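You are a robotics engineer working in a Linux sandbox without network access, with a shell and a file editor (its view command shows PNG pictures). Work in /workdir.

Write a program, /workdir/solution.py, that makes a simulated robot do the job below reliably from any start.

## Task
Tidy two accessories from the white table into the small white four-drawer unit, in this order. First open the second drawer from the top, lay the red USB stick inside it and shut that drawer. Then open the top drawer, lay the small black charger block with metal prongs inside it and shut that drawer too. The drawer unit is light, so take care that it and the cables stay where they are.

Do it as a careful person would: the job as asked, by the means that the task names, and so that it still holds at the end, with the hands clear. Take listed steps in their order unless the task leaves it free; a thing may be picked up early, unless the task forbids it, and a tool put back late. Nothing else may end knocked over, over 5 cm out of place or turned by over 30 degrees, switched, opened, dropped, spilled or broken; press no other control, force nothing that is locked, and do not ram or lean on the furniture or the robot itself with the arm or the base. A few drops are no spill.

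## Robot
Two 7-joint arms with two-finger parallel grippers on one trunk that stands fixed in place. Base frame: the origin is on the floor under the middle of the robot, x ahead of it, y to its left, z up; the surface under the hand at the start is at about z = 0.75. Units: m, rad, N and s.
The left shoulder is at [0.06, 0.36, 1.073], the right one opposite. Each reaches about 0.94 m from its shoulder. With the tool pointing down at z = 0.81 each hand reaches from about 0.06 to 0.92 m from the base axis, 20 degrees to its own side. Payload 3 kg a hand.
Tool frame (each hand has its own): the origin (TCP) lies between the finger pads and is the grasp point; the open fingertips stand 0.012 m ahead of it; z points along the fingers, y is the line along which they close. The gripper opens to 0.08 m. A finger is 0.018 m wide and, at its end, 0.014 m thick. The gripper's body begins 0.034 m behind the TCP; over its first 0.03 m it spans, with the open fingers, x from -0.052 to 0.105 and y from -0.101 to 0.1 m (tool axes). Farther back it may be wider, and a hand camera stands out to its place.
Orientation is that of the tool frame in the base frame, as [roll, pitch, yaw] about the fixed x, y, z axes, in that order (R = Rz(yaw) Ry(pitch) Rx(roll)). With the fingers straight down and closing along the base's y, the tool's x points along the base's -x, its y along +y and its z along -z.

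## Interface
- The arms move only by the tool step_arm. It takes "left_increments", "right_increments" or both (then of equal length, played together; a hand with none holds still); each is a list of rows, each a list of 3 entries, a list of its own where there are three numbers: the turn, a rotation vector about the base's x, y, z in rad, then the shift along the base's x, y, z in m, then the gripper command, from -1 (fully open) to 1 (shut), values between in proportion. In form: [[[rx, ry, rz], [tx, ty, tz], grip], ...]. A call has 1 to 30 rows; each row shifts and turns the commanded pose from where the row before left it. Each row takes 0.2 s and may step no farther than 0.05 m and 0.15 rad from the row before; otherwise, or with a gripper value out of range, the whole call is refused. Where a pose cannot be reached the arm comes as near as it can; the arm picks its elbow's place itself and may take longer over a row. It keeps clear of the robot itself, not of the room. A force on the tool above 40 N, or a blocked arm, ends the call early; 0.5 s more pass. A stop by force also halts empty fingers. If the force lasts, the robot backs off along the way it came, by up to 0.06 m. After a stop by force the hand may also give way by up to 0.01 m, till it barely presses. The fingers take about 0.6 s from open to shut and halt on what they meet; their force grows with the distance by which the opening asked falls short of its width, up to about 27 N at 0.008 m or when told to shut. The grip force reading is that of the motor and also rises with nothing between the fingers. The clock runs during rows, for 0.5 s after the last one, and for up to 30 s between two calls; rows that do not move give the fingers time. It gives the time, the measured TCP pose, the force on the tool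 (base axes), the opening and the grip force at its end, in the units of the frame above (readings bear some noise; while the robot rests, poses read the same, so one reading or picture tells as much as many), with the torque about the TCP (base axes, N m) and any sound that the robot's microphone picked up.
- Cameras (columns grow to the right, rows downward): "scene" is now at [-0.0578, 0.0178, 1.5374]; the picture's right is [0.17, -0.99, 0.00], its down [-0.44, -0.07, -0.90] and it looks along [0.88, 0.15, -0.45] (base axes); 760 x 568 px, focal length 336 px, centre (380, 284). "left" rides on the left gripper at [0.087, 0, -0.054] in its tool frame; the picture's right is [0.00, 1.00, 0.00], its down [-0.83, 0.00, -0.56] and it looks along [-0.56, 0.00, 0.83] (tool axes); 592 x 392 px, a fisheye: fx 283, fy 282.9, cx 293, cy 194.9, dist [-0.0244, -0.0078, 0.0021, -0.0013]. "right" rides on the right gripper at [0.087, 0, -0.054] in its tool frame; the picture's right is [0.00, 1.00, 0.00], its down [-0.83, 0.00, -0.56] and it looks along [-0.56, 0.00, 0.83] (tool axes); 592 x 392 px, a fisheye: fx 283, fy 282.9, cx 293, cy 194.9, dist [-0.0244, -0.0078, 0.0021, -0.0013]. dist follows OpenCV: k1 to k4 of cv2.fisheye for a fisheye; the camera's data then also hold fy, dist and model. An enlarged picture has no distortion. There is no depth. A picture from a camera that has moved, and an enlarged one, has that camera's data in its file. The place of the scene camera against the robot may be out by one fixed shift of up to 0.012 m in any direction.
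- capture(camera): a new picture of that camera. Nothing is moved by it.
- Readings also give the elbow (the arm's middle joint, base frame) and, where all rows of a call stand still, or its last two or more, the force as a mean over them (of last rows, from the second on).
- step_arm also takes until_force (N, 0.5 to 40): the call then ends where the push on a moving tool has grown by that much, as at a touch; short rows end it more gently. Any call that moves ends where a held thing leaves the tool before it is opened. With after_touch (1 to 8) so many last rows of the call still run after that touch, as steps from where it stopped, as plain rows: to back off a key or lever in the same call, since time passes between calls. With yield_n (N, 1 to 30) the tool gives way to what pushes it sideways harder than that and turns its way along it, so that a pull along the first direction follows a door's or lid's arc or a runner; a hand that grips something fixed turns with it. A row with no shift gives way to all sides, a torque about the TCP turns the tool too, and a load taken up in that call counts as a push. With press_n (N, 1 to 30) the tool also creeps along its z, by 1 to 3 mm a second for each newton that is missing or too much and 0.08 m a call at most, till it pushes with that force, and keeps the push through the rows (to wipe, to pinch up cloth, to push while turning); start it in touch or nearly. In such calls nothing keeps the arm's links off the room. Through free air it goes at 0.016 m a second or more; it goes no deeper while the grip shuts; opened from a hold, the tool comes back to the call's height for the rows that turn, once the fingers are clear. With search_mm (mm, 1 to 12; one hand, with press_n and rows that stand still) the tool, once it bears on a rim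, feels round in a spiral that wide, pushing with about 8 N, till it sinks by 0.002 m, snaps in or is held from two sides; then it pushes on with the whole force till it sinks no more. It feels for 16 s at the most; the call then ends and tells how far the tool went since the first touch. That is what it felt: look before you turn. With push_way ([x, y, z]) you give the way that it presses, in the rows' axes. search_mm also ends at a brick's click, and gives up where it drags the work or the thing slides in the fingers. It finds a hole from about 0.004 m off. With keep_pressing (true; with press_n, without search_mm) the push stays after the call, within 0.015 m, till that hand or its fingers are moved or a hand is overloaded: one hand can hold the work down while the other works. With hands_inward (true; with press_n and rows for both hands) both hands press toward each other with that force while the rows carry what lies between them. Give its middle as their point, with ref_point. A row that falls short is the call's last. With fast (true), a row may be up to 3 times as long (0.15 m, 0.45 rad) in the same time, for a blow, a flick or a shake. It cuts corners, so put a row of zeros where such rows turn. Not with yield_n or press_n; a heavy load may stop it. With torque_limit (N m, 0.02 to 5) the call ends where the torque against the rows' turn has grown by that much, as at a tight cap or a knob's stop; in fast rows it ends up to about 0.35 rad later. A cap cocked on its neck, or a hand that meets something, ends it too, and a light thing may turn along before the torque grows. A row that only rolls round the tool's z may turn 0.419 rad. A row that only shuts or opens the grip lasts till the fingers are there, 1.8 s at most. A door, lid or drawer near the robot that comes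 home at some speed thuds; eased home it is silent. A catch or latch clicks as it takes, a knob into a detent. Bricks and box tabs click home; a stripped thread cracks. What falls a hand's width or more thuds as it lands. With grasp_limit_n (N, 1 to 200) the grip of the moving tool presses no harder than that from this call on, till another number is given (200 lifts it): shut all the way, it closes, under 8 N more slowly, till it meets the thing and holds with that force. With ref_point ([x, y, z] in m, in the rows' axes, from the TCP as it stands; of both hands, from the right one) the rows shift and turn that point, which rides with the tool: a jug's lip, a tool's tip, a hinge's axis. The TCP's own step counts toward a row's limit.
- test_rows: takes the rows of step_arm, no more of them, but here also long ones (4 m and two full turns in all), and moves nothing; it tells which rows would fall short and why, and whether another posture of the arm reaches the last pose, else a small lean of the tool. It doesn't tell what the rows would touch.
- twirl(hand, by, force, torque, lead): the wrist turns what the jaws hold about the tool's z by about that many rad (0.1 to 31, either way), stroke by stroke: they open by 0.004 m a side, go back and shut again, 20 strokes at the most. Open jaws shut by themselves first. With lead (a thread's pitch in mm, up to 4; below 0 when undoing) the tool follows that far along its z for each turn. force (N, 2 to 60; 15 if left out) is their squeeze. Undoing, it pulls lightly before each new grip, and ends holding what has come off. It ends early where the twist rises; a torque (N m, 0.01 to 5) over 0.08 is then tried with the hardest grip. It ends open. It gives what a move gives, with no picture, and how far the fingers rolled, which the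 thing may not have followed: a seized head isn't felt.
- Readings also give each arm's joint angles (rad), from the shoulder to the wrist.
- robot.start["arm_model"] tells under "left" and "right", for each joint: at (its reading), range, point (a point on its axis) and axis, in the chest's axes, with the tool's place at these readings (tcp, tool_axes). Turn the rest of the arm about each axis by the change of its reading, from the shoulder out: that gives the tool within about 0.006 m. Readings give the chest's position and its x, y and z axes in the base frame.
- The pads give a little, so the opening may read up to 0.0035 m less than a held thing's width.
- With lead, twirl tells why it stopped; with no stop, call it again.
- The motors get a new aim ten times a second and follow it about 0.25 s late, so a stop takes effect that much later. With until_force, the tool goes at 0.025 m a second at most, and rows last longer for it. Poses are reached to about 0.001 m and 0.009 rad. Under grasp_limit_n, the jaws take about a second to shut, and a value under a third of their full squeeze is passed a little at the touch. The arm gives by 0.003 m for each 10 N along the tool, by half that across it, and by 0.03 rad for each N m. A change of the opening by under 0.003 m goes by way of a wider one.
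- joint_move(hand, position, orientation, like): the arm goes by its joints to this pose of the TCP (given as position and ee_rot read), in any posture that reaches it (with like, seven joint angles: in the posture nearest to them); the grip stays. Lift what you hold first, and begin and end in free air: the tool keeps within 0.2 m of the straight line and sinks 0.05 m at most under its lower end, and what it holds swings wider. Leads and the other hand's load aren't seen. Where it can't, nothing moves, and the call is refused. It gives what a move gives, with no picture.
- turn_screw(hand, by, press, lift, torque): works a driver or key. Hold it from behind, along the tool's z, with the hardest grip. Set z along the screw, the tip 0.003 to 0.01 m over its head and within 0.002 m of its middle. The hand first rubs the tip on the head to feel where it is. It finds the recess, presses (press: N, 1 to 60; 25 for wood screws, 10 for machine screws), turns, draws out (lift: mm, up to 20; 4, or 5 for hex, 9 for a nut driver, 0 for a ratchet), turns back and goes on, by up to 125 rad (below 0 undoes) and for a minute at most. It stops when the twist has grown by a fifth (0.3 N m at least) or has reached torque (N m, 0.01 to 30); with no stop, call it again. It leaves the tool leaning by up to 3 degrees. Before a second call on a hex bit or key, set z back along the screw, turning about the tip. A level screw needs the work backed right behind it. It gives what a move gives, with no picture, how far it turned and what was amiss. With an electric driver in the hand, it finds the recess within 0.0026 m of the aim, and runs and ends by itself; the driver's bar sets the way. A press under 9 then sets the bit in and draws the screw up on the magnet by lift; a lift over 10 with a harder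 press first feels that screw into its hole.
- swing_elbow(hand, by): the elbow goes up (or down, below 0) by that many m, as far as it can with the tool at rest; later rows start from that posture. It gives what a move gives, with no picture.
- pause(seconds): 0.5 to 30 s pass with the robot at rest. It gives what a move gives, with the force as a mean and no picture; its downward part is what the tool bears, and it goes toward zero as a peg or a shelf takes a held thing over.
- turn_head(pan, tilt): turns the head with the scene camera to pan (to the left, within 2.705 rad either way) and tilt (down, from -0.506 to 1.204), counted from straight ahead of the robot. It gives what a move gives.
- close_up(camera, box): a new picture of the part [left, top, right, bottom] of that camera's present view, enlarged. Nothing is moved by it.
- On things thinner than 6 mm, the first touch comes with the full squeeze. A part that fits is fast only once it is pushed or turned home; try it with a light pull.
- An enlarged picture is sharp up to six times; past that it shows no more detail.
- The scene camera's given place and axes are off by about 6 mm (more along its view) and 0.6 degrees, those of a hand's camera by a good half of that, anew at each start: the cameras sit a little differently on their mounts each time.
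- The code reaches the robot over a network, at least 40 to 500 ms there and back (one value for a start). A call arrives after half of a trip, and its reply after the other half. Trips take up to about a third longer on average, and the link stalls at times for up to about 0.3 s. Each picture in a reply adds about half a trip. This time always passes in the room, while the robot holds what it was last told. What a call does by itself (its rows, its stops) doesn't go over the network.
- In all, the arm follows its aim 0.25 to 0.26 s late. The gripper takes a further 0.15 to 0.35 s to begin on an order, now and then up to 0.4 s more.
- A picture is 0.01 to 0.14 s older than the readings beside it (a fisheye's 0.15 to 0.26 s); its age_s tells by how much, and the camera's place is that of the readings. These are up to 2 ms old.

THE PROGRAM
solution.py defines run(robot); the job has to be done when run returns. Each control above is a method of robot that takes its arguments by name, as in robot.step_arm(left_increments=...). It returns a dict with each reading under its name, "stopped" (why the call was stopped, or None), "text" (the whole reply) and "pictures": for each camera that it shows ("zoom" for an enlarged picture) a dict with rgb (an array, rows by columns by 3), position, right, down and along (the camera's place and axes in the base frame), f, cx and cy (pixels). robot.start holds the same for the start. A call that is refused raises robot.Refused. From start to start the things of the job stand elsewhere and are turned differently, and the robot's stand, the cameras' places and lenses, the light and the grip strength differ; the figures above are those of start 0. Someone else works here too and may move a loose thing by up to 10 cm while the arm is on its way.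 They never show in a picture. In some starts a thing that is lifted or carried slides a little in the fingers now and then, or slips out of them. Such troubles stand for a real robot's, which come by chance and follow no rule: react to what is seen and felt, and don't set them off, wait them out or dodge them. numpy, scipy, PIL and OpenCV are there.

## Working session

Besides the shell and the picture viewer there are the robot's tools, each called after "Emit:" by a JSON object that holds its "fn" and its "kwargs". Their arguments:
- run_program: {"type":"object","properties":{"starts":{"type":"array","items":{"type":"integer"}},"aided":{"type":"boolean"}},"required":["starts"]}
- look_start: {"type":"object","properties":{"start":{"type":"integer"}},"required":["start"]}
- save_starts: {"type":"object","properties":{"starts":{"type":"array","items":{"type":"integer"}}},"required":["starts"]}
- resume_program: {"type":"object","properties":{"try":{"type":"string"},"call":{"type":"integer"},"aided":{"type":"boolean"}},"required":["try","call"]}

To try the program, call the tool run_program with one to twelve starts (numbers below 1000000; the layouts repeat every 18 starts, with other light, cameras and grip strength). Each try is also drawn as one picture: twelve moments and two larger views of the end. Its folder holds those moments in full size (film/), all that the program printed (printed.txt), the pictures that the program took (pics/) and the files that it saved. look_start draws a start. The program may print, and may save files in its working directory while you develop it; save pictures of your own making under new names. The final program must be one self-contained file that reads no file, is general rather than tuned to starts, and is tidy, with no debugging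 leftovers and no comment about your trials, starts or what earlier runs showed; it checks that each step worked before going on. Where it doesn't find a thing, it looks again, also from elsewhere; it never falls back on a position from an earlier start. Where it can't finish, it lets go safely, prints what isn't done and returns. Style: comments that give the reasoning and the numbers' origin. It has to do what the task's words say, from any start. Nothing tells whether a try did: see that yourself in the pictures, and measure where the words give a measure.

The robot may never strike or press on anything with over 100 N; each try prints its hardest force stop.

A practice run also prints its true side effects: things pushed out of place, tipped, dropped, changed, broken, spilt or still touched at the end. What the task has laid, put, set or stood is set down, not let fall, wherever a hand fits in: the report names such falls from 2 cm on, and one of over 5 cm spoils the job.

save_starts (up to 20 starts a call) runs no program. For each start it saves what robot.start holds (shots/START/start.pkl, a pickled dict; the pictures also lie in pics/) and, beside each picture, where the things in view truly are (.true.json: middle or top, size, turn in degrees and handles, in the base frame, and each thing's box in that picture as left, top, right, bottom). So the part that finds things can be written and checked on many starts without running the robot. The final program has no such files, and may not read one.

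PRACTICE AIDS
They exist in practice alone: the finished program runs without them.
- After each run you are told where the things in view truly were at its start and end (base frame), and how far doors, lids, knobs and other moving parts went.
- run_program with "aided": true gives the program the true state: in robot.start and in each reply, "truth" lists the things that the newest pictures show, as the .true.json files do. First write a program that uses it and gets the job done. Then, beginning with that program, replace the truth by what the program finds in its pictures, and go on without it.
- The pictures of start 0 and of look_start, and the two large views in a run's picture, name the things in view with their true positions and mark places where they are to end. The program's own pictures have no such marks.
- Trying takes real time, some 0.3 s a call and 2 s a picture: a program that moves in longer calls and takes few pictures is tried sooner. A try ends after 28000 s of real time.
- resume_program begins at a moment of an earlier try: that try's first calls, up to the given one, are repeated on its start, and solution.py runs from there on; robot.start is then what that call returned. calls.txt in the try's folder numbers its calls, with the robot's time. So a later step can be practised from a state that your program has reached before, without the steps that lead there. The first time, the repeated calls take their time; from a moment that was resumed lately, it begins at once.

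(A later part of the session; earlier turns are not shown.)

```bash
cd /workdir; ls; wc -l src/*; cat src/build.sh; cat src/a_head.py src/b_see.py
```

```text
dev
pics
runs
shots
solution.py
src
start0
   67 src/a_head.py
  239 src/b_see.py
    4 src/build.sh
  144 src/c_things.py
  236 src/d_plan.py
  135 src/e_arm.py
  322 src/f_job.py
   72 src/z_debug.py
 1219 total
#!/bin/bash
cd /workdir/src; cat a_head.py b_see.py c_things.py d_plan.py e_arm.py f_job.py > ../solution.py
[ "$1" = final ] || cat z_debug.py >> ../solution.py
python3 -c "exec(open('/workdir/solution.py').read())" && wc -l ../solution.py
"""Put the USB stick into the second drawer and the charger into the top drawer.

The head camera finds things roughly and the hand cameras measure them. A drawer is pulled
by pinching its handle from above and below, and is pushed shut with the fingertips. A thing
that lies too far away, or in a drawer's way, is first slid along the table with one finger.
Lengths are in m and angles in rad, unless a name or comment says otherwise.
"""
import functools
import itertools
import math
from dataclasses import dataclass, field, replace

import cv2
import numpy as np
from scipy.ndimage import map_coordinates
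from scipy.spatial.transform import Rotation

MM = 0.001
DEG = math.pi / 180
UP = np.array([0.0, 0.0, 1.0])
TABLE_Z = 0.75  # "about", says the robot's description; the fingers feel for the true height


class Trouble(Exception):
    """A step could not be done, even on further attempts."""


# ----------------------------------------------------------------------------- geometry

def turn(angle):
    """Rotation about z; an array of angles gives an array of matrices."""
    c, s = np.cos(angle), np.sin(angle)
    zero, one = np.zeros_like(c), np.ones_like(c)
    return np.moveaxis(np.array([[c, -s, zero], [s, c, zero], [zero, zero, one]]), (0, 1), (-2, -1))


def along(heading):
    return np.array([math.cos(heading), math.sin(heading), 0.0])


def wrap(angle):
    return (angle + math.pi) % (2 * math.pi) - math.pi


def lattice(*axes):
    return np.array(list(itertools.product(*axes)), float)


def placed(points, poses):
    """Model points under one or many poses (x, y, z, yaw)."""
    poses = np.asarray(poses, float)
    return points @ np.swapaxes(turn(poses[..., 3]), -1, -2) + poses[..., None, :3]


def climb(score, guess, steps, halvings=4):
    """Pattern search for the top of score(), which rates many candidates at once."""
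    best = np.array(guess, float)
    moves = lattice(*[(0, -step, step) if step else (0,) for step in steps])
    for _ in range(halvings + 1):
        for _ in range(8):
            values = score(best + moves)
            if values.argmax() == 0:
                break
            best = best + moves[values.argmax()]
        moves = moves / 2
    return best, float(values.max())


# ----------------------------------------------------------------------------- pictures

class View:
    """A picture, with the camera's place and axes (rows: right, down, along)."""

    def __init__(self, picture, place=None, axes=None, tool=None):
        self.rgb = picture["rgb"]
        self.tool = tool  # TCP and rotation of the hand that carries the camera
        self.place = np.array(picture["position"] if place is None else place, float)
        self.axes = np.array([picture[k] for k in ("right", "down", "along")] if axes is None else axes, float)
        self.focal = np.array([picture["f"], picture.get("fy", picture["f"])])
        self.centre = np.array([picture["cx"], picture["cy"]]) - 0.5  # as array indices
        self.dist = picture.get("dist")

    def pixels(self, points):
        d = (np.asarray(points, float) - self.place) @ self.axes.T
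        if self.dist is None:
            scale = 1 / np.maximum(d[..., 2], MM)
        else:
            radius = np.maximum(np.hypot(d[..., 0], d[..., 1]), 1e-9)
            angle = np.minimum(np.arctan2(radius, d[..., 2]), 80 * DEG)  # the lens ends before that
            scale = angle * np.polyval([*self.dist[::-1], 1], angle ** 2) / radius
        return self.centre + self.focal * d[..., :2] * scale[..., None]

    def shows(self, points):
        """Which points are in the picture and not behind the camera's own open hand."""
        pixels = self.pixels(points)
        shown = ((pixels > 2) & (pixels < np.array(self.rgb.shape[1::-1]) - 3)).all(-1)
        sight = points - self.place
        shown &= sight @ self.axes[2] > math.cos(55 * DEG) * np.linalg.norm(sight, axis=-1)
        if self.tool is not None:
            tcp, rotation = self.tool
            camera, sight = (self.place - tcp) @ rotation, sight @ rotation
            hit = camera + sight * (camera[0] / np.maximum(-sight[..., :1], 1e-6))  # in the fingers' plane
            shown &= hit[..., 2] > np.where(np.abs(hit[..., 1]) < 0.03, -0.02, 0.02)
        return shown

    def box(self, points):
        """The part of the picture that holds these points, as close_up takes it."""
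        pixels = self.pixels(points)
        size = np.array(self.rgb.shape[1::-1])
        low = np.clip(pixels.min(0), 0, size - 40)
        return [int(v) for v in (*low, *np.clip(pixels.max(0), low + 40, size))]

    def sample(self, image, points):
        pixels = self.pixels(points)
        return map_coordinates(image, [pixels[..., 1], pixels[..., 0]], order=1, mode="nearest")

    def contrast(self, image, bright, dark):
        """Mean step from the dark to the bright points; arcsinh keeps one hard edge from ruling."""
        return np.arcsinh((self.sample(image, bright) - self.sample(image, dark)) / 0.08).mean(-1)


def log_grey(rgb, blur):
    """In logarithms a contrast is the same in any light; the 12 keeps the grain in black small."""
    grey = np.log(cv2.cvtColor(rgb, cv2.COLOR_RGB2GRAY).astype(np.float32) + 12)
    return cv2.GaussianBlur(grey, (0, 0), blur)


def edge(points, to_bright):
    """Point pairs (bright, dark) astride a line. Takes mm, gives m."""
    points = np.asarray(points, float)
    return np.array([points + to_bright, points - np.asarray(to_bright)]) * MM


def spot(points, to_bright):
    """Point pairs (bright, dark) beside and on a thin dark mark. Takes mm, gives m."""
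    points = np.asarray(points, float)
    return np.array([points + to_bright, points]) * MM


def pad_edges():
    """Outline of the black finger pads of the fully open gripper, in the tool frame."""
    edges = []
    for s in (-1, 1):
        outer, inner = 48.5 * s, 42 * s  # half the opening, plus the pad's 8.5 mm or its bevel
        edges += [edge(np.linspace((9, outer, -4), (9, outer, 8), 12), (0, 0.4 * s, 0)),
                  edge(np.linspace((8, outer - s, 10.3), (8, inner, 10.3), 12), (0, 0, 0.4)),
                  edge(np.linspace((8, outer, -5), (-7, outer, -5), 12), (0, 0.4 * s, 0)),
                  edge(np.linspace((-9, outer, -5), (-9, inner, -5), 12), (0, 0, -0.4))]
    return np.concatenate(edges, axis=1)


class Mount:
    """Where a hand camera really sits on its gripper.

    The stated place is some millimetres off, too much for a 10 mm handle. The finger pads
    are in every picture at a known place, so the camera is shifted and rolled until they fit.
    The pictures are averaged: the pads stay, and whatever lies behind them fades.
    """

    def __init__(self, picture, tcp, rotation):
        stated = View(picture)
        self.stated = View(picture, (stated.place - tcp) @ rotation, stated.axes @ rotation)
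        self.place, self.axes = self.stated.place, self.stated.axes
        self.pictures = []

    def refine(self, rgb):
        self.pictures.append(rgb)
        image = np.mean([log_grey(p, 0.9) for p in self.pictures], axis=0)
        camera = self.stated
        pads = (pad_edges() - camera.place) @ camera.axes.T

        def score(errors):  # shift along the camera's axes, and roll
            bright, dark = ((p - errors[:, None, :3]) @ turn(errors[:, 3]) @ camera.axes + camera.place
                            for p in pads)
            return (camera.sample(image, bright) - camera.sample(image, dark)).mean(-1)

        # Some three times the stated error, which is greater along the view.
        across, deep = np.arange(-8, 8.1, 0.8) * MM, np.arange(-15, 15.1, 2) * MM
        errors = lattice(across, across, deep, [0])
        seeds = errors[np.argsort(-score(errors))[:4]]
        error, _ = max((climb(score, seed, (0.4 * MM, 0.4 * MM, MM, 0.2 * DEG), 3) for seed in seeds),
                       key=lambda fit: fit[1])
        self.place = camera.place + error[:3] @ camera.axes
        self.axes = turn(error[3]).T @ camera.axes

    def view(self, picture, tcp, rotation):
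        return View(picture, tcp + rotation @ self.place, self.axes @ rotation.T, (tcp, rotation))


# ----------------------------------------------------------------------------- the drawer unit
# Its frame: origin on the table under the handles, x into the unit, y to the left, z up.
# The sizes were measured on the unit, in hand-camera pictures from several sides.

TOP, SECOND = 0, 1  # drawers, counted from the top
DRAWER_PITCH = 52.5 * MM
HANDLE_Z, RIM_Z, FLOOR_Z, UNDERSIDE_Z = 193.5 * MM, 211 * MM, 167 * MM, 160 * MM  # of the top drawer
HANDLE_TIP_X = -8 * MM
PULL = 0.14  # the runners end at 0.15, and from there on the unit would come along
UNIT_CONTRAST = 0.45  # the unit gives about 1, anything else under 0.3
LABEL = np.array([[7.9, 35.3, 188.5], [11.5, 62.5, 188.5], [11.5, 62.5, 202.9], [7.9, 35.3, 202.9]])  # mm


def label_edges(reach):
    """Pairs `reach` mm either side of the outline of the dark label on the top drawer."""
    outward = [(0, 0, -reach), (0, reach, 0), (0, 0, reach), (0, -reach, 0)]
    return np.concatenate([edge(np.linspace(LABEL[i], LABEL[(i + 1) % 4], 12)[1:-1], outward[i])
                           for i in range(4)], axis=1)


def drawer_edges(drawer):
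    """What shows on a drawer's front: its bowed lip and the dark roots of its handle."""
    y = np.linspace(-68, 68, 24)
    edges = [edge(np.c_[8.6 + 4.6 * (y / 70) ** 2, y, np.full(24, 209.4)], (0, 0, 0.6))]
    for side, beside in itertools.product((-1, 1), ((0, 2.5, 0), (0, -2.5, 0), (0, 0, 3.5))):
        edges.append(spot([(14.7, 19.6 * side, z) for z in (201.5, 202.5)], beside))
    if drawer == TOP:
        edges.append(label_edges(0.6))
    return np.concatenate(edges, axis=1) - drawer * DRAWER_PITCH * UP


def frame_edges():
    """What shows on the frame: the cap's lower edge, the posts, the slits between the drawers."""
    edges = [edge(np.linspace((10.8, -68, 215.5), (10.8, 68, 215.5), 30), (0, 0, 0.6))]
    edges += [edge(np.linspace((16.9, 73 * s, 10), (16.9, 73 * s, 205), 30), (0, 0.6 * s, 0)) for s in (-1, 1)]
    edges += [spot(np.linspace((17.4, -21, z), (17.4, 21, z), 8), (0, 0, beside))
              for z in (55.7, 108.2, 160.7) for beside in (-2, 2)]
    return np.concatenate(edges, axis=1)


@dataclass
class Unit:
    pose: np.ndarray  # x, y, z, yaw
    slides: dict = field(default_factory=dict)  # how far the open drawers stand out

    def point(self, x, y, z):
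        return placed(np.array([[x, y, z]]), self.pose)[0]

    def local(self, points):
        return (points - self.pose[:3]) @ turn(self.pose[3])

    def edges(self, without=None):
        drawers = [drawer_edges(d) - (self.slides.get(d, 0), 0, 0) for d in range(4) if d != without]
        return np.concatenate([frame_edges(), *drawers], axis=1)

    def opened(self, drawer):
        return replace(self, slides={drawer: self.slides.get(drawer, PULL)})

    def distance(self, points):
        """From each point to the unit, taking an open drawer as a solid block."""
        boxes = [((0.008, -0.078, 0), (0.235, 0.078, 0.229)), ((HANDLE_TIP_X, -0.022, 0), (0.02, 0.022, 0.205))]
        for drawer, slide in self.slides.items():
            bottom, rim = UNDERSIDE_Z - drawer * DRAWER_PITCH, RIM_Z - drawer * DRAWER_PITCH
            boxes += [((0.005 - slide, -0.074, bottom), (0.02, 0.074, rim)),
                      ((HANDLE_TIP_X - slide, -0.022, bottom), (0.02, 0.022, rim))]
        local = self.local(points)
        return np.min([np.linalg.norm(local - np.clip(local, low, high), axis=-1) for low, high in boxes], axis=0)


def fit_unit(view, guess, without=None):
    """Slide the unit's edges onto the picture from a near guess. Gives the unit and its contrast."""
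    image = log_grey(view.rgb, 1.0)
    bright, dark = guess.edges(without)

    def score(poses):
        return view.contrast(image, placed(bright, poses), placed(dark, poses))

    span = np.arange(-6, 6.1, 1.5) * MM
    poses = guess.pose + lattice(span, span, span, [0])
    seeds = poses[np.argsort(-score(poses))[:3]]
    pose, contrast = max((climb(score, seed, (MM, MM, MM, DEG), 3) for seed in seeds), key=lambda fit: fit[1])
    return replace(guess, pose=pose), contrast


def find_unit(view, low, high):
    """Search the table between two corners for the shut unit, by way of its label."""
    image = log_grey(view.rgb, 1.2)
    xs, ys = (np.arange(a, b, 3 * MM) for a, b in zip(low, high))
    poses = lattice(xs, ys, [TABLE_Z], [0])
    bright, dark = (placed(p[::2], poses) for p in label_edges(3.5))
    steps = view.sample(image, bright) - view.sample(image, dark)
    darkness = steps.reshape(len(poses), 4, -1).mean(-1).min(-1)  # a label is dark toward all four sides
    bright, dark = Unit(poses[0]).edges()
    middle = LABEL.mean(0) * MM
    guesses = []
    for _ in range(6):
        peak = poses[darkness.argmax()]
        darkness[np.linalg.norm(poses - peak, axis=1) < 0.02] = -np.inf
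        # The label fixes a line of sight; the distance along it and the unit's yaw are still open.
        sight = peak[:3] + middle - view.place
        sight /= np.linalg.norm(sight)
        shifts = lattice(np.arange(-0.03, 0.031, 0.005), np.arange(-30, 31, 3) * DEG)
        tries = np.c_[peak[:3] + middle + shifts[:, :1] * sight - turn(shifts[:, 1]) @ middle, shifts[:, 1]]
        values = view.contrast(image, placed(bright, tries), placed(dark, tries))
        guesses.append((values.max(), tries[values.argmax()]))
    guesses.sort(key=lambda guess: -guess[0])
    return max((fit_unit(view, Unit(pose)) for _, pose in guesses[:2]), key=lambda fit: fit[1])


def fit_slide(view, unit, drawer):
    """How far a drawer stands out, from where its front fits best. Gives that and the contrast."""
    slides = np.arange(-4, 152, 0.5) * MM
    poses = np.tile(unit.pose, (len(slides), 1))
    poses[:, :3] -= slides[:, None] * along(unit.pose[3])
    values = view.contrast(log_grey(view.rgb, 1.0), *(placed(p, poses) for p in drawer_edges(drawer)))
    return float(slides[values.argmax()]), float(values.max())
```

```bash
cd /workdir; cat src/c_things.py src/d_plan.py
```

```text
# ----------------------------------------------------------------------------- the loose things

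def redness(rgb):
    """About 1 on the stick and 0.1 on the warm-lit table; purple and brown stay low."""
    logs = np.log(rgb.astype(np.float32) + 12)
    return logs[..., 0] - logs[..., 1:].max(-1)


def blackness(rgb):
    """High only where all three colours are dark, so not on deep purple, green or red."""
    cast = np.median(rgb[::4, ::4], axis=(0, 1)) + 1  # most of any view is white table or wall
    return -np.log((rgb * (cast.max() / cast)).max(-1) + 12).astype(np.float32)


@dataclass(frozen=True)
class Thing:
    name: str
    paint: object  # turns a picture into one on which the thing's body is bright
    shapes: tuple  # the body's length, width and height, for each way it can lie
    tail: float  # plug or prongs, beyond one end of the body
    tip_z: float  # height of the fingertips over the table when they grip it
    skews: tuple  # degrees by which the jaws may be askew; they turn the thing as they shut


STICK = Thing("red USB stick", redness, ((45 * MM, 18 * MM, 9 * MM),), 14 * MM, 1 * MM, (0, 10, 20, 30))
# Gripped by its upper half it reaches the drawer's floor, which the fingertips cannot.
CHARGER = Thing("black charger", blackness, ((43 * MM, 36 * MM, 24 * MM), (43 * MM, 24 * MM, 36 * MM)),
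                20 * MM, 6 * MM, (0,))
EDGE_RADIUS = 2.5 * MM  # both bodies have rounded edges
THING_CONTRAST = 0.25  # half of what the black block shows against a shaded table


@dataclass
class Sighting:
    thing: Thing
    pose: np.ndarray  # x, y, z of the surface under the body's middle; yaw of its length
    shape: tuple
    contrast: float
    view: View

    @property
    def place(self):
        return self.pose[:3]

    def points(self):
        """The space that it takes. The tail is counted at both ends, so its side does not matter."""
        length, width, height = self.shape
        half = length / 2 + self.thing.tail
        return placed(lattice(np.linspace(-half, half, 7), (-width / 2, width / 2), (0, height)), self.pose)


def outline(view, poses, shape, reach):
    """Points `reach` inside and outside a rounded box's outline: (2, poses, 4 sides, points, 3).

    A side that faces the camera ends at its lower edge, one that faces away at its upper edge.
    """
    core = np.array(shape) / 2 - EDGE_RADIUS
    normals = np.array([[1, 0, 0], [0, 1, 0], [-1, 0, 0], [0, -1, 0]], float)
    rotations = np.swapaxes(turn(poses[:, 3]), -1, -2)
    middles = placed(normals * core + UP * shape[2] / 2, poses)
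    ways = np.cross(UP, normals) @ rotations
    outward = np.cross(ways, view.place - middles)
    outward /= np.linalg.norm(outward, axis=-1, keepdims=True)
    middles += np.sign(outward[..., 2:]) * core[2] * UP
    spread = np.linspace(-0.85, 0.85, 8)[:, None] * core[[1, 0, 1, 0], None, None]
    lines = middles[:, :, None] + spread * ways[:, :, None]
    return np.array([lines + (EDGE_RADIUS + r) * outward[:, :, None] for r in (-reach, reach)])


def plane(low, high, z, step):
    xs, ys = (np.arange(a, b, step) for a, b in zip(low, high))
    return np.stack(np.broadcast_arrays(xs[:, None], ys[None], z), axis=-1)


def fit_thing(view, image, thing, place):
    """Lay the thing's outline on the picture, at most some 8 mm from a place. None if it is no match."""
    length, width, height = thing.shapes[0]
    ring = np.array([along(a) for a in np.arange(0, 360, 15) * DEG])
    body, ground = (np.percentile(view.sample(image, place + radius * ring + UP * height / 2), 65)
                    for radius in (0.35 * width, length))
    if body - ground < THING_CONTRAST:
        return None
    # Between these levels lies the outline; lettering, highlights and shadows lie beyond them.
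    levels = np.clip(image, *(ground + (body - ground) * np.array([0.3, 0.75])))

    def score(poses, shape, reaches=(0.8 * MM, 2 * MM, 4 * MM)):
        return np.mean([np.subtract(*view.sample(levels, outline(view, poses, shape, reach))).mean((1, 2))
                        for reach in reaches], axis=0)

    span = np.arange(-6, 6.1, 2) * MM
    poses = np.r_[place, 0] + lattice(span, span, [0], np.arange(0, 180, 10) * DEG)
    fits = []
    for shape in thing.shapes:
        values = score(poses, shape, [3 * MM])
        # A nearly square block fits almost as well a quarter turn on, so both are refined.
        alike = np.cos(2 * (poses[:, 3] - poses[values.argmax(), 3])) > 0
        for half in (alike, ~alike):
            seed = poses[half][values[half].argmax()]
            fits.append((*climb(lambda p: score(p, shape), seed, (MM, MM, 0, 4 * DEG), 3), shape))
    pose, _, shape = max(fits, key=lambda fit: fit[1])
    # The real thing stands out on all four sides; a gap or a shadow is open somewhere.
    inside, outside = np.median(view.sample(image, outline(view, pose[None], shape, 4 * MM))[:, 0], axis=-1)
    contrast = float(min(body, inside.min()) - outside.max())
    return Sighting(thing, pose, shape, contrast, view) if contrast >= THING_CONTRAST else None


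def find_things(view, thing, low, high, z):
    """Matches for the thing on a level surface between two corners, the best first."""
    image = cv2.GaussianBlur(thing.paint(view.rgb), (0, 0), 0.8)
    step = 2 * MM
    _, width, height = thing.shapes[0]
    grid = plane(low, high, z + height / 2, step)
    top_view = view.sample(image, grid)
    sigma = width / 3 / step
    blobs = cv2.GaussianBlur(top_view, (0, 0), sigma) - cv2.GaussianBlur(top_view, (0, 0), 2 * sigma)
    blobs[(blobs < cv2.dilate(blobs, np.ones((9, 9)))) | ~view.shows(grid)] = 0
    peaks = [i for i in np.argsort(-blobs, axis=None)[:10] if blobs.flat[i] > 0.04]
    sightings = [fit_thing(view, image, thing, np.r_[grid.reshape(-1, 3)[i, :2], z]) for i in peaks]
    return sorted(filter(None, sightings), key=lambda sighting: -sighting.contrast)


class FreeTable:
    """How much bare table there is round each spot near a thing.

    White cables on a white table show only by their fine shadows, so any fine detail counts
    as in the way: cables, plugs, the table's edge, and whatever the picture does not show.
    """
    SPAN, STEP = 0.22, 1 * MM

    def __init__(self, sighting):
        view = sighting.view
        self.corner = sighting.place[:2] - self.SPAN
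        grid = plane(self.corner, self.corner + 2 * self.SPAN, sighting.place[2] + 3 * MM, self.STEP)
        top_view = view.sample(log_grey(view.rgb, 0.7), grid)
        detail = np.abs(cv2.GaussianBlur(top_view, (0, 0), 1) - cv2.GaussianBlur(top_view, (0, 0), 3))
        taken = (cv2.blur(detail, (5, 5)) > 0.02) | ~view.shows(grid)
        own = np.linalg.norm(grid - sighting.place, axis=-1) < sighting.shape[0] / 2 + sighting.thing.tail + 0.012
        self.room = cv2.distanceTransform((~taken | own).astype(np.uint8), cv2.DIST_L2, 3) * self.STEP

    def room_at(self, points):
        indices = (np.asarray(points)[..., :2] - self.corner) / self.STEP
        return map_coordinates(self.room, np.moveaxis(indices, -1, 0), order=0)


# ----------------------------------------------------------------------------- the hand and its ways

@dataclass(frozen=True)
class Pose:
    """A hand's pose. Blending these angles, unlike matrices, never winds the wrist the wrong way."""
    tcp: np.ndarray
    heading: float  # of the fingers, seen from above
    pitch: float  # of the fingers below level
    spin: float = 0.0  # about the fingers; at 0 the jaws close level, with the camera underneath

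    @property
    def rotation(self):
        c, s = math.cos(self.pitch), math.sin(self.pitch)
        return turn(self.heading) @ np.array([[-s, 0, c], [0, 1, 0], [-c, 0, -s]]) @ turn(self.spin)

    @property
    def angles(self):
        return np.array([self.heading, self.pitch, self.spin])

    def moved(self, shift):
        return replace(self, tcp=self.tcp + shift)

    def at_height(self, z):
        return self.moved(UP * (z - self.tcp[2]))

    def bringing(self, tool_point, target):
        """The same attitude, with a point of the tool at the target."""
        return replace(self, tcp=target - self.rotation @ tool_point)

    def carries(self, tool_points):
        return self.tcp + tool_points @ self.rotation.T

    def toward(self, other, share):
        return Pose(self.tcp + share * (other.tcp - self.tcp), *(self.angles + share * (other.angles - self.angles)))

    def steps_to(self, other, shift, angle):
        return max(1, math.ceil(np.linalg.norm(other.tcp - self.tcp) / shift),
                   math.ceil(np.abs(other.angles - self.angles).sum() / angle))


def shell(low, high):
    """Points at most 14 mm apart on the faces of a box. Takes mm, gives m."""
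    points = lattice(*[np.linspace(a, b, math.ceil(abs(b - a) / 14) + 1) for a, b in zip(low, high)])
    return points[(np.isclose(points, low) | np.isclose(points, high)).any(1)] * MM


# In the tool frame, from the robot's description and from pictures of the hand: the gripper's
# body, the box at its back, the camera, and the last link of the arm.
BODY = np.vstack([shell((-20, -101, -110), (20, 101, -34)), shell((-52, -15, -83), (-20, 15, -46)),
                  shell((72, -21, -83), (96, 21, -50)), shell((20, -21, -95), (108, 21, -65)),
                  shell((-40, -40, -220), (40, 40, -110))])
FULL_OPENING = 0.08
# The wrist's centre lies 0.207 behind the TCP and 0.088 aside, and at most 0.719 from the shoulder.
WRIST_BACK, WRIST_ASIDE, WRIST_REACH = 0.207, 0.088, 0.716
CABLE_HEIGHT = 0.014  # two cables, one across the other
DRAWER_CLEARING = 0.07  # the lift that takes fingers and load from a drawer's floor well over its rim
MARGIN = 0.01  # kept from the unit: a touch cannot be felt, as it slides at under 1 N


@functools.lru_cache
def fingers(opening):
    half = opening / 2 / MM
    return np.vstack([shell((-9, s * half, -34), (9, s * (half + 14), 12)) for s in (-1, 1)]
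                     + [shell((-9, s * half, -34), (9, s * (half + 25), -22)) for s in (-1, 1)])


def hand(opening):
    return np.vstack([BODY, fingers(opening)])


OPEN_HAND = hand(FULL_OPENING)
FINGERTIP = np.array([0, 0, 0.012])


class Planner:
    """Chooses poses for one arm that it reaches and that keep the hand off unit, table and cables."""

    def __init__(self, sign):
        self.sign = sign  # 1 for the left arm, -1 for the right, which is its mirror image
        self.shoulder = np.array([0.06, 0.36 * sign, 1.073])

    def bearing(self, point):
        return math.atan2(point[1] - self.shoulder[1], point[0] - self.shoulder[0])

    def reaches(self, pose, spare=0.0):
        axis = pose.rotation[:, 2]
        span = pose.tcp - WRIST_BACK * axis - self.shoulder
        aside = np.linalg.norm(np.cross(span, axis)) - WRIST_ASIDE
        return math.hypot(span @ axis, aside) <= WRIST_REACH - spare

    def route(self, start, goal, points, unit):
        """Waypoints to the goal: straight if that is clear, else up, across and down, as low as can be."""
        def gap(pose):
            carried = pose.carries(points)
            return min(unit.distance(carried).min(), carried[:, 2].min() - TABLE_Z - CABLE_HEIGHT)

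        def clear(path):
            for a, b in zip([start] + path, path):
                count = a.steps_to(b, 0.015, 0.15)
                for pose in (a.toward(b, i / count) for i in range(1, count + 1)):
                    if gap(pose) < needed or not self.reaches(pose, -3 * MM):
                        return False
            return True

        needed = min(2 * MARGIN, gap(start), gap(goal)) - MM
        if clear([goal]):
            return [goal]
        detours = lattice((0, 0.02, 0.05, 0.1, 0.2), np.arange(min(start.tcp[2], goal.tcp[2]), 1.15, 0.015))
        for back, height in detours[np.argsort(detours @ (0.7, 1))]:
            path = [end.at_height(max(height, end.tcp[2])).moved(-back * along(self.bearing(end.tcp)))
                    for end in (start, goal)] + [goal]
            if clear(path):
                return path
        raise Trouble("there is no clear way for the hand")

    def lookout(self, place, unit):
        """A pose from which the camera sees a place on the table from some 0.2 m."""
        for height, back, swing in itertools.product((0.11, 0.2, 0.29), (0.03, 0.07, 0.12, 0.18), (0, -30, 30)):
            heading = self.bearing(place) + swing * DEG * self.sign
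            pose = Pose(place + UP * height - back * along(heading), heading, 72 * DEG)
            sight = np.linspace(pose.carries(np.array([0.087, 0, -0.054])), place, 25)
            if (self.reaches(pose, 5 * MM) and unit.distance(pose.carries(OPEN_HAND)).min() > 3 * MARGIN
                    and unit.distance(sight).min() > MARGIN):
                return pose
        return None

    def grip(self, sighting, unit, spare=0.0):
        """The best way to grip a thing across its width, from above: (cost, pose, opening) or None.

        The hand leans only about the line along which the jaws close, so that both fingertips
        are equally low. Leaning adds reach; over 25 degrees the camera would brush the cables.
        """
        thing, width = sighting.thing, sighting.shape[1]
        bearing = self.bearing(sighting.place)
        skews = {side * skew for skew in thing.skews for side in (-1, 1)}
        options = []
        for skew, end, lean in itertools.product(skews, (0, 180), range(0, 26, 5)):
            swing = wrap(sighting.pose[3] + (skew + end) * DEG - bearing)
            if abs(swing) <= 100 * DEG:  # as far as the last joint turns both ways
                options.append((abs(skew) / 20 + abs(lean - 5) / 15 + abs(swing) / math.pi, skew, swing, lean))
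        for cost, skew, swing, lean in sorted(options):
            pose = Pose(sighting.place, bearing + swing, (90 - lean) * DEG)
            pose = pose.moved(UP * (thing.tip_z + sighting.place[2] - pose.carries(FINGERTIP)[2]))
            if not self.reaches(pose, spare):
                continue
            opening = width + 0.02 + 0.03 * abs(math.sin(skew * DEG))  # 10 mm spare on either side
            column = pose.carries(hand(opening)) + np.arange(0, 0.2, 0.04)[:, None, None] * UP
            if unit.distance(column).min() > MARGIN + spare:
                return cost, pose, opening
        return None

    def touch(self, point, unit, lowest=CABLE_HEIGHT, swings=(20, 30, 10, 40, 0, 55)):
        """The steepest pose with one open finger's tip on a point, or None.

        With the camera on top the hand can lie flat, and swung outward, its inner finger reaches
        farther than the TCP does. A slight spin keeps the other finger in the air.
        """
        for pitch, swing in itertools.product(range(60, 34, -5), swings):
            pose = Pose(point, self.bearing(point) + self.sign * swing * DEG, pitch * DEG, self.sign * 187 * DEG)
            pose = pose.bringing(self.pusher, point)
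            if (self.reaches(pose) and pose.carries(BODY)[:, 2].min() > TABLE_Z + lowest
                    and unit.distance(pose.carries(OPEN_HAND)).min() > MARGIN):
                return pose
        return None

    @property
    def pusher(self):
        return np.array([-0.009, 0.048 * self.sign, 0.012])  # the lower edge of that fingertip

    def slide(self, sighting, unit, opened):
        """Poses at the start and end of sliding a thing to where it can be gripped, or None."""
        top = sighting.place + UP * sighting.shape[2]
        lengthwise = along(sighting.pose[3])
        lengthwise *= -np.sign(lengthwise @ (top - self.shoulder))
        # Pressed in its middle it keeps its direction; failing that, nearer its near end.
        for offset, lowest in ((0, CABLE_HEIGHT), (0.007, 0.008), (0.014, 0.005)):
            contact = top + offset * lengthwise
            start = self.touch(contact, unit, lowest)
            if start:
                break
        else:
            return None
        table = FreeTable(sighting)
        options = []
        for distance, heading in itertools.product(np.arange(0.02, 0.19, 0.01), np.arange(0, 360, 10) * DEG):
            shift = distance * along(heading)
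            room = table.room_at(np.linspace(sighting.place, sighting.place + shift, 12))
            # The open fingers need 45 mm round the thing's middle, the thing itself 30 mm on its way.
            crowding = max(0, 0.045 - room[-1]) + np.maximum(0, 0.03 - room).mean()
            options.append((15 * distance + 150 * crowding, tuple(shift)))
        best_cost, best = np.inf, None
        for cost, shift in sorted(options):
            if cost >= best_cost:
                break
            grip = self.grip(replace(sighting, pose=sighting.pose + (*shift, 0)), opened, spare=6 * MM)
            if grip is None or cost + grip[0] >= best_cost:
                continue
            end = replace(start, pitch=max(start.pitch, 55 * DEG)).bringing(self.pusher, contact + shift)
            swept = [start.toward(end, share).carries(OPEN_HAND) for share in np.linspace(0.2, 1, 5)]
            if self.reaches(end) and unit.distance(np.array(swept)).min() > MARGIN:
                best_cost, best = cost + grip[0], (start, end)
        return best

    def lay(self, load, opening, unit, drawer):
        """The pose that holds a load (tool frame) lowest in the open drawer, or None.

        The gripper's body is wider than the drawer and must stay over the rim, which leaves
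        the fingertips about 10 mm above the floor. Nothing may press on the drawer: the unit would tip.
        """
        slide = unit.slides[drawer]
        rim, floor = RIM_Z - drawer * DRAWER_PITCH, FLOOR_Z - drawer * DRAWER_PITCH
        low, high = np.array([0.021 - slide, -0.067]), np.array([0.005, 0.067])  # the inside that lies open
        spots = lattice(np.arange(0.04 - slide, -0.03, 0.005), np.arange(-0.04, 0.041, 0.005))
        bearing = self.bearing(unit.point(-slide / 2, 0, 0))
        options = []
        for swing, lean in itertools.product(range(-50, 51, 10), np.arange(0, 26, 2.5)):
            attitude = Pose(np.zeros(3), bearing + swing * DEG, (90 - lean) * DEG)
            body, inserted, middle = (attitude.carries(points) @ turn(unit.pose[3]) for points in
                                      (BODY, np.vstack([load, fingers(opening)]), load.mean(0)))
            body = body[body[:, 2] < 0.045]
            flat = spots[:, None] + body[:, :2]
            over = (flat[..., 0] > -slide - MARGIN) & (np.abs(flat[..., 1]) < 0.074 + MARGIN)
            heights = np.maximum(rim + 3 * MM - np.where(over, body[:, 2], 1).min(1),
                                 floor + 2 * MM - inserted[:, 2].min())
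            rooms = np.minimum(spots + inserted[:, :2].min(0) - low, high - spots - inserted[:, :2].max(0)).min(1)
            options += [(z + middle[2] - 0.5 * min(room, 0.012) + 2e-5 * abs(swing), (*spot, z), attitude)
                        for spot, z, room in zip(spots, heights, rooms) if room > 4 * MM]
        cabinet = replace(unit, slides={})
        for _, spot, attitude in sorted(options, key=lambda option: option[0]):
            pose = replace(attitude, tcp=unit.point(*spot))
            if (self.reaches(pose, 2 * MM) and self.reaches(pose.moved(UP * DRAWER_CLEARING))
                    and cabinet.distance(pose.carries(BODY)).min() > MARGIN):
                return pose
        return None
```

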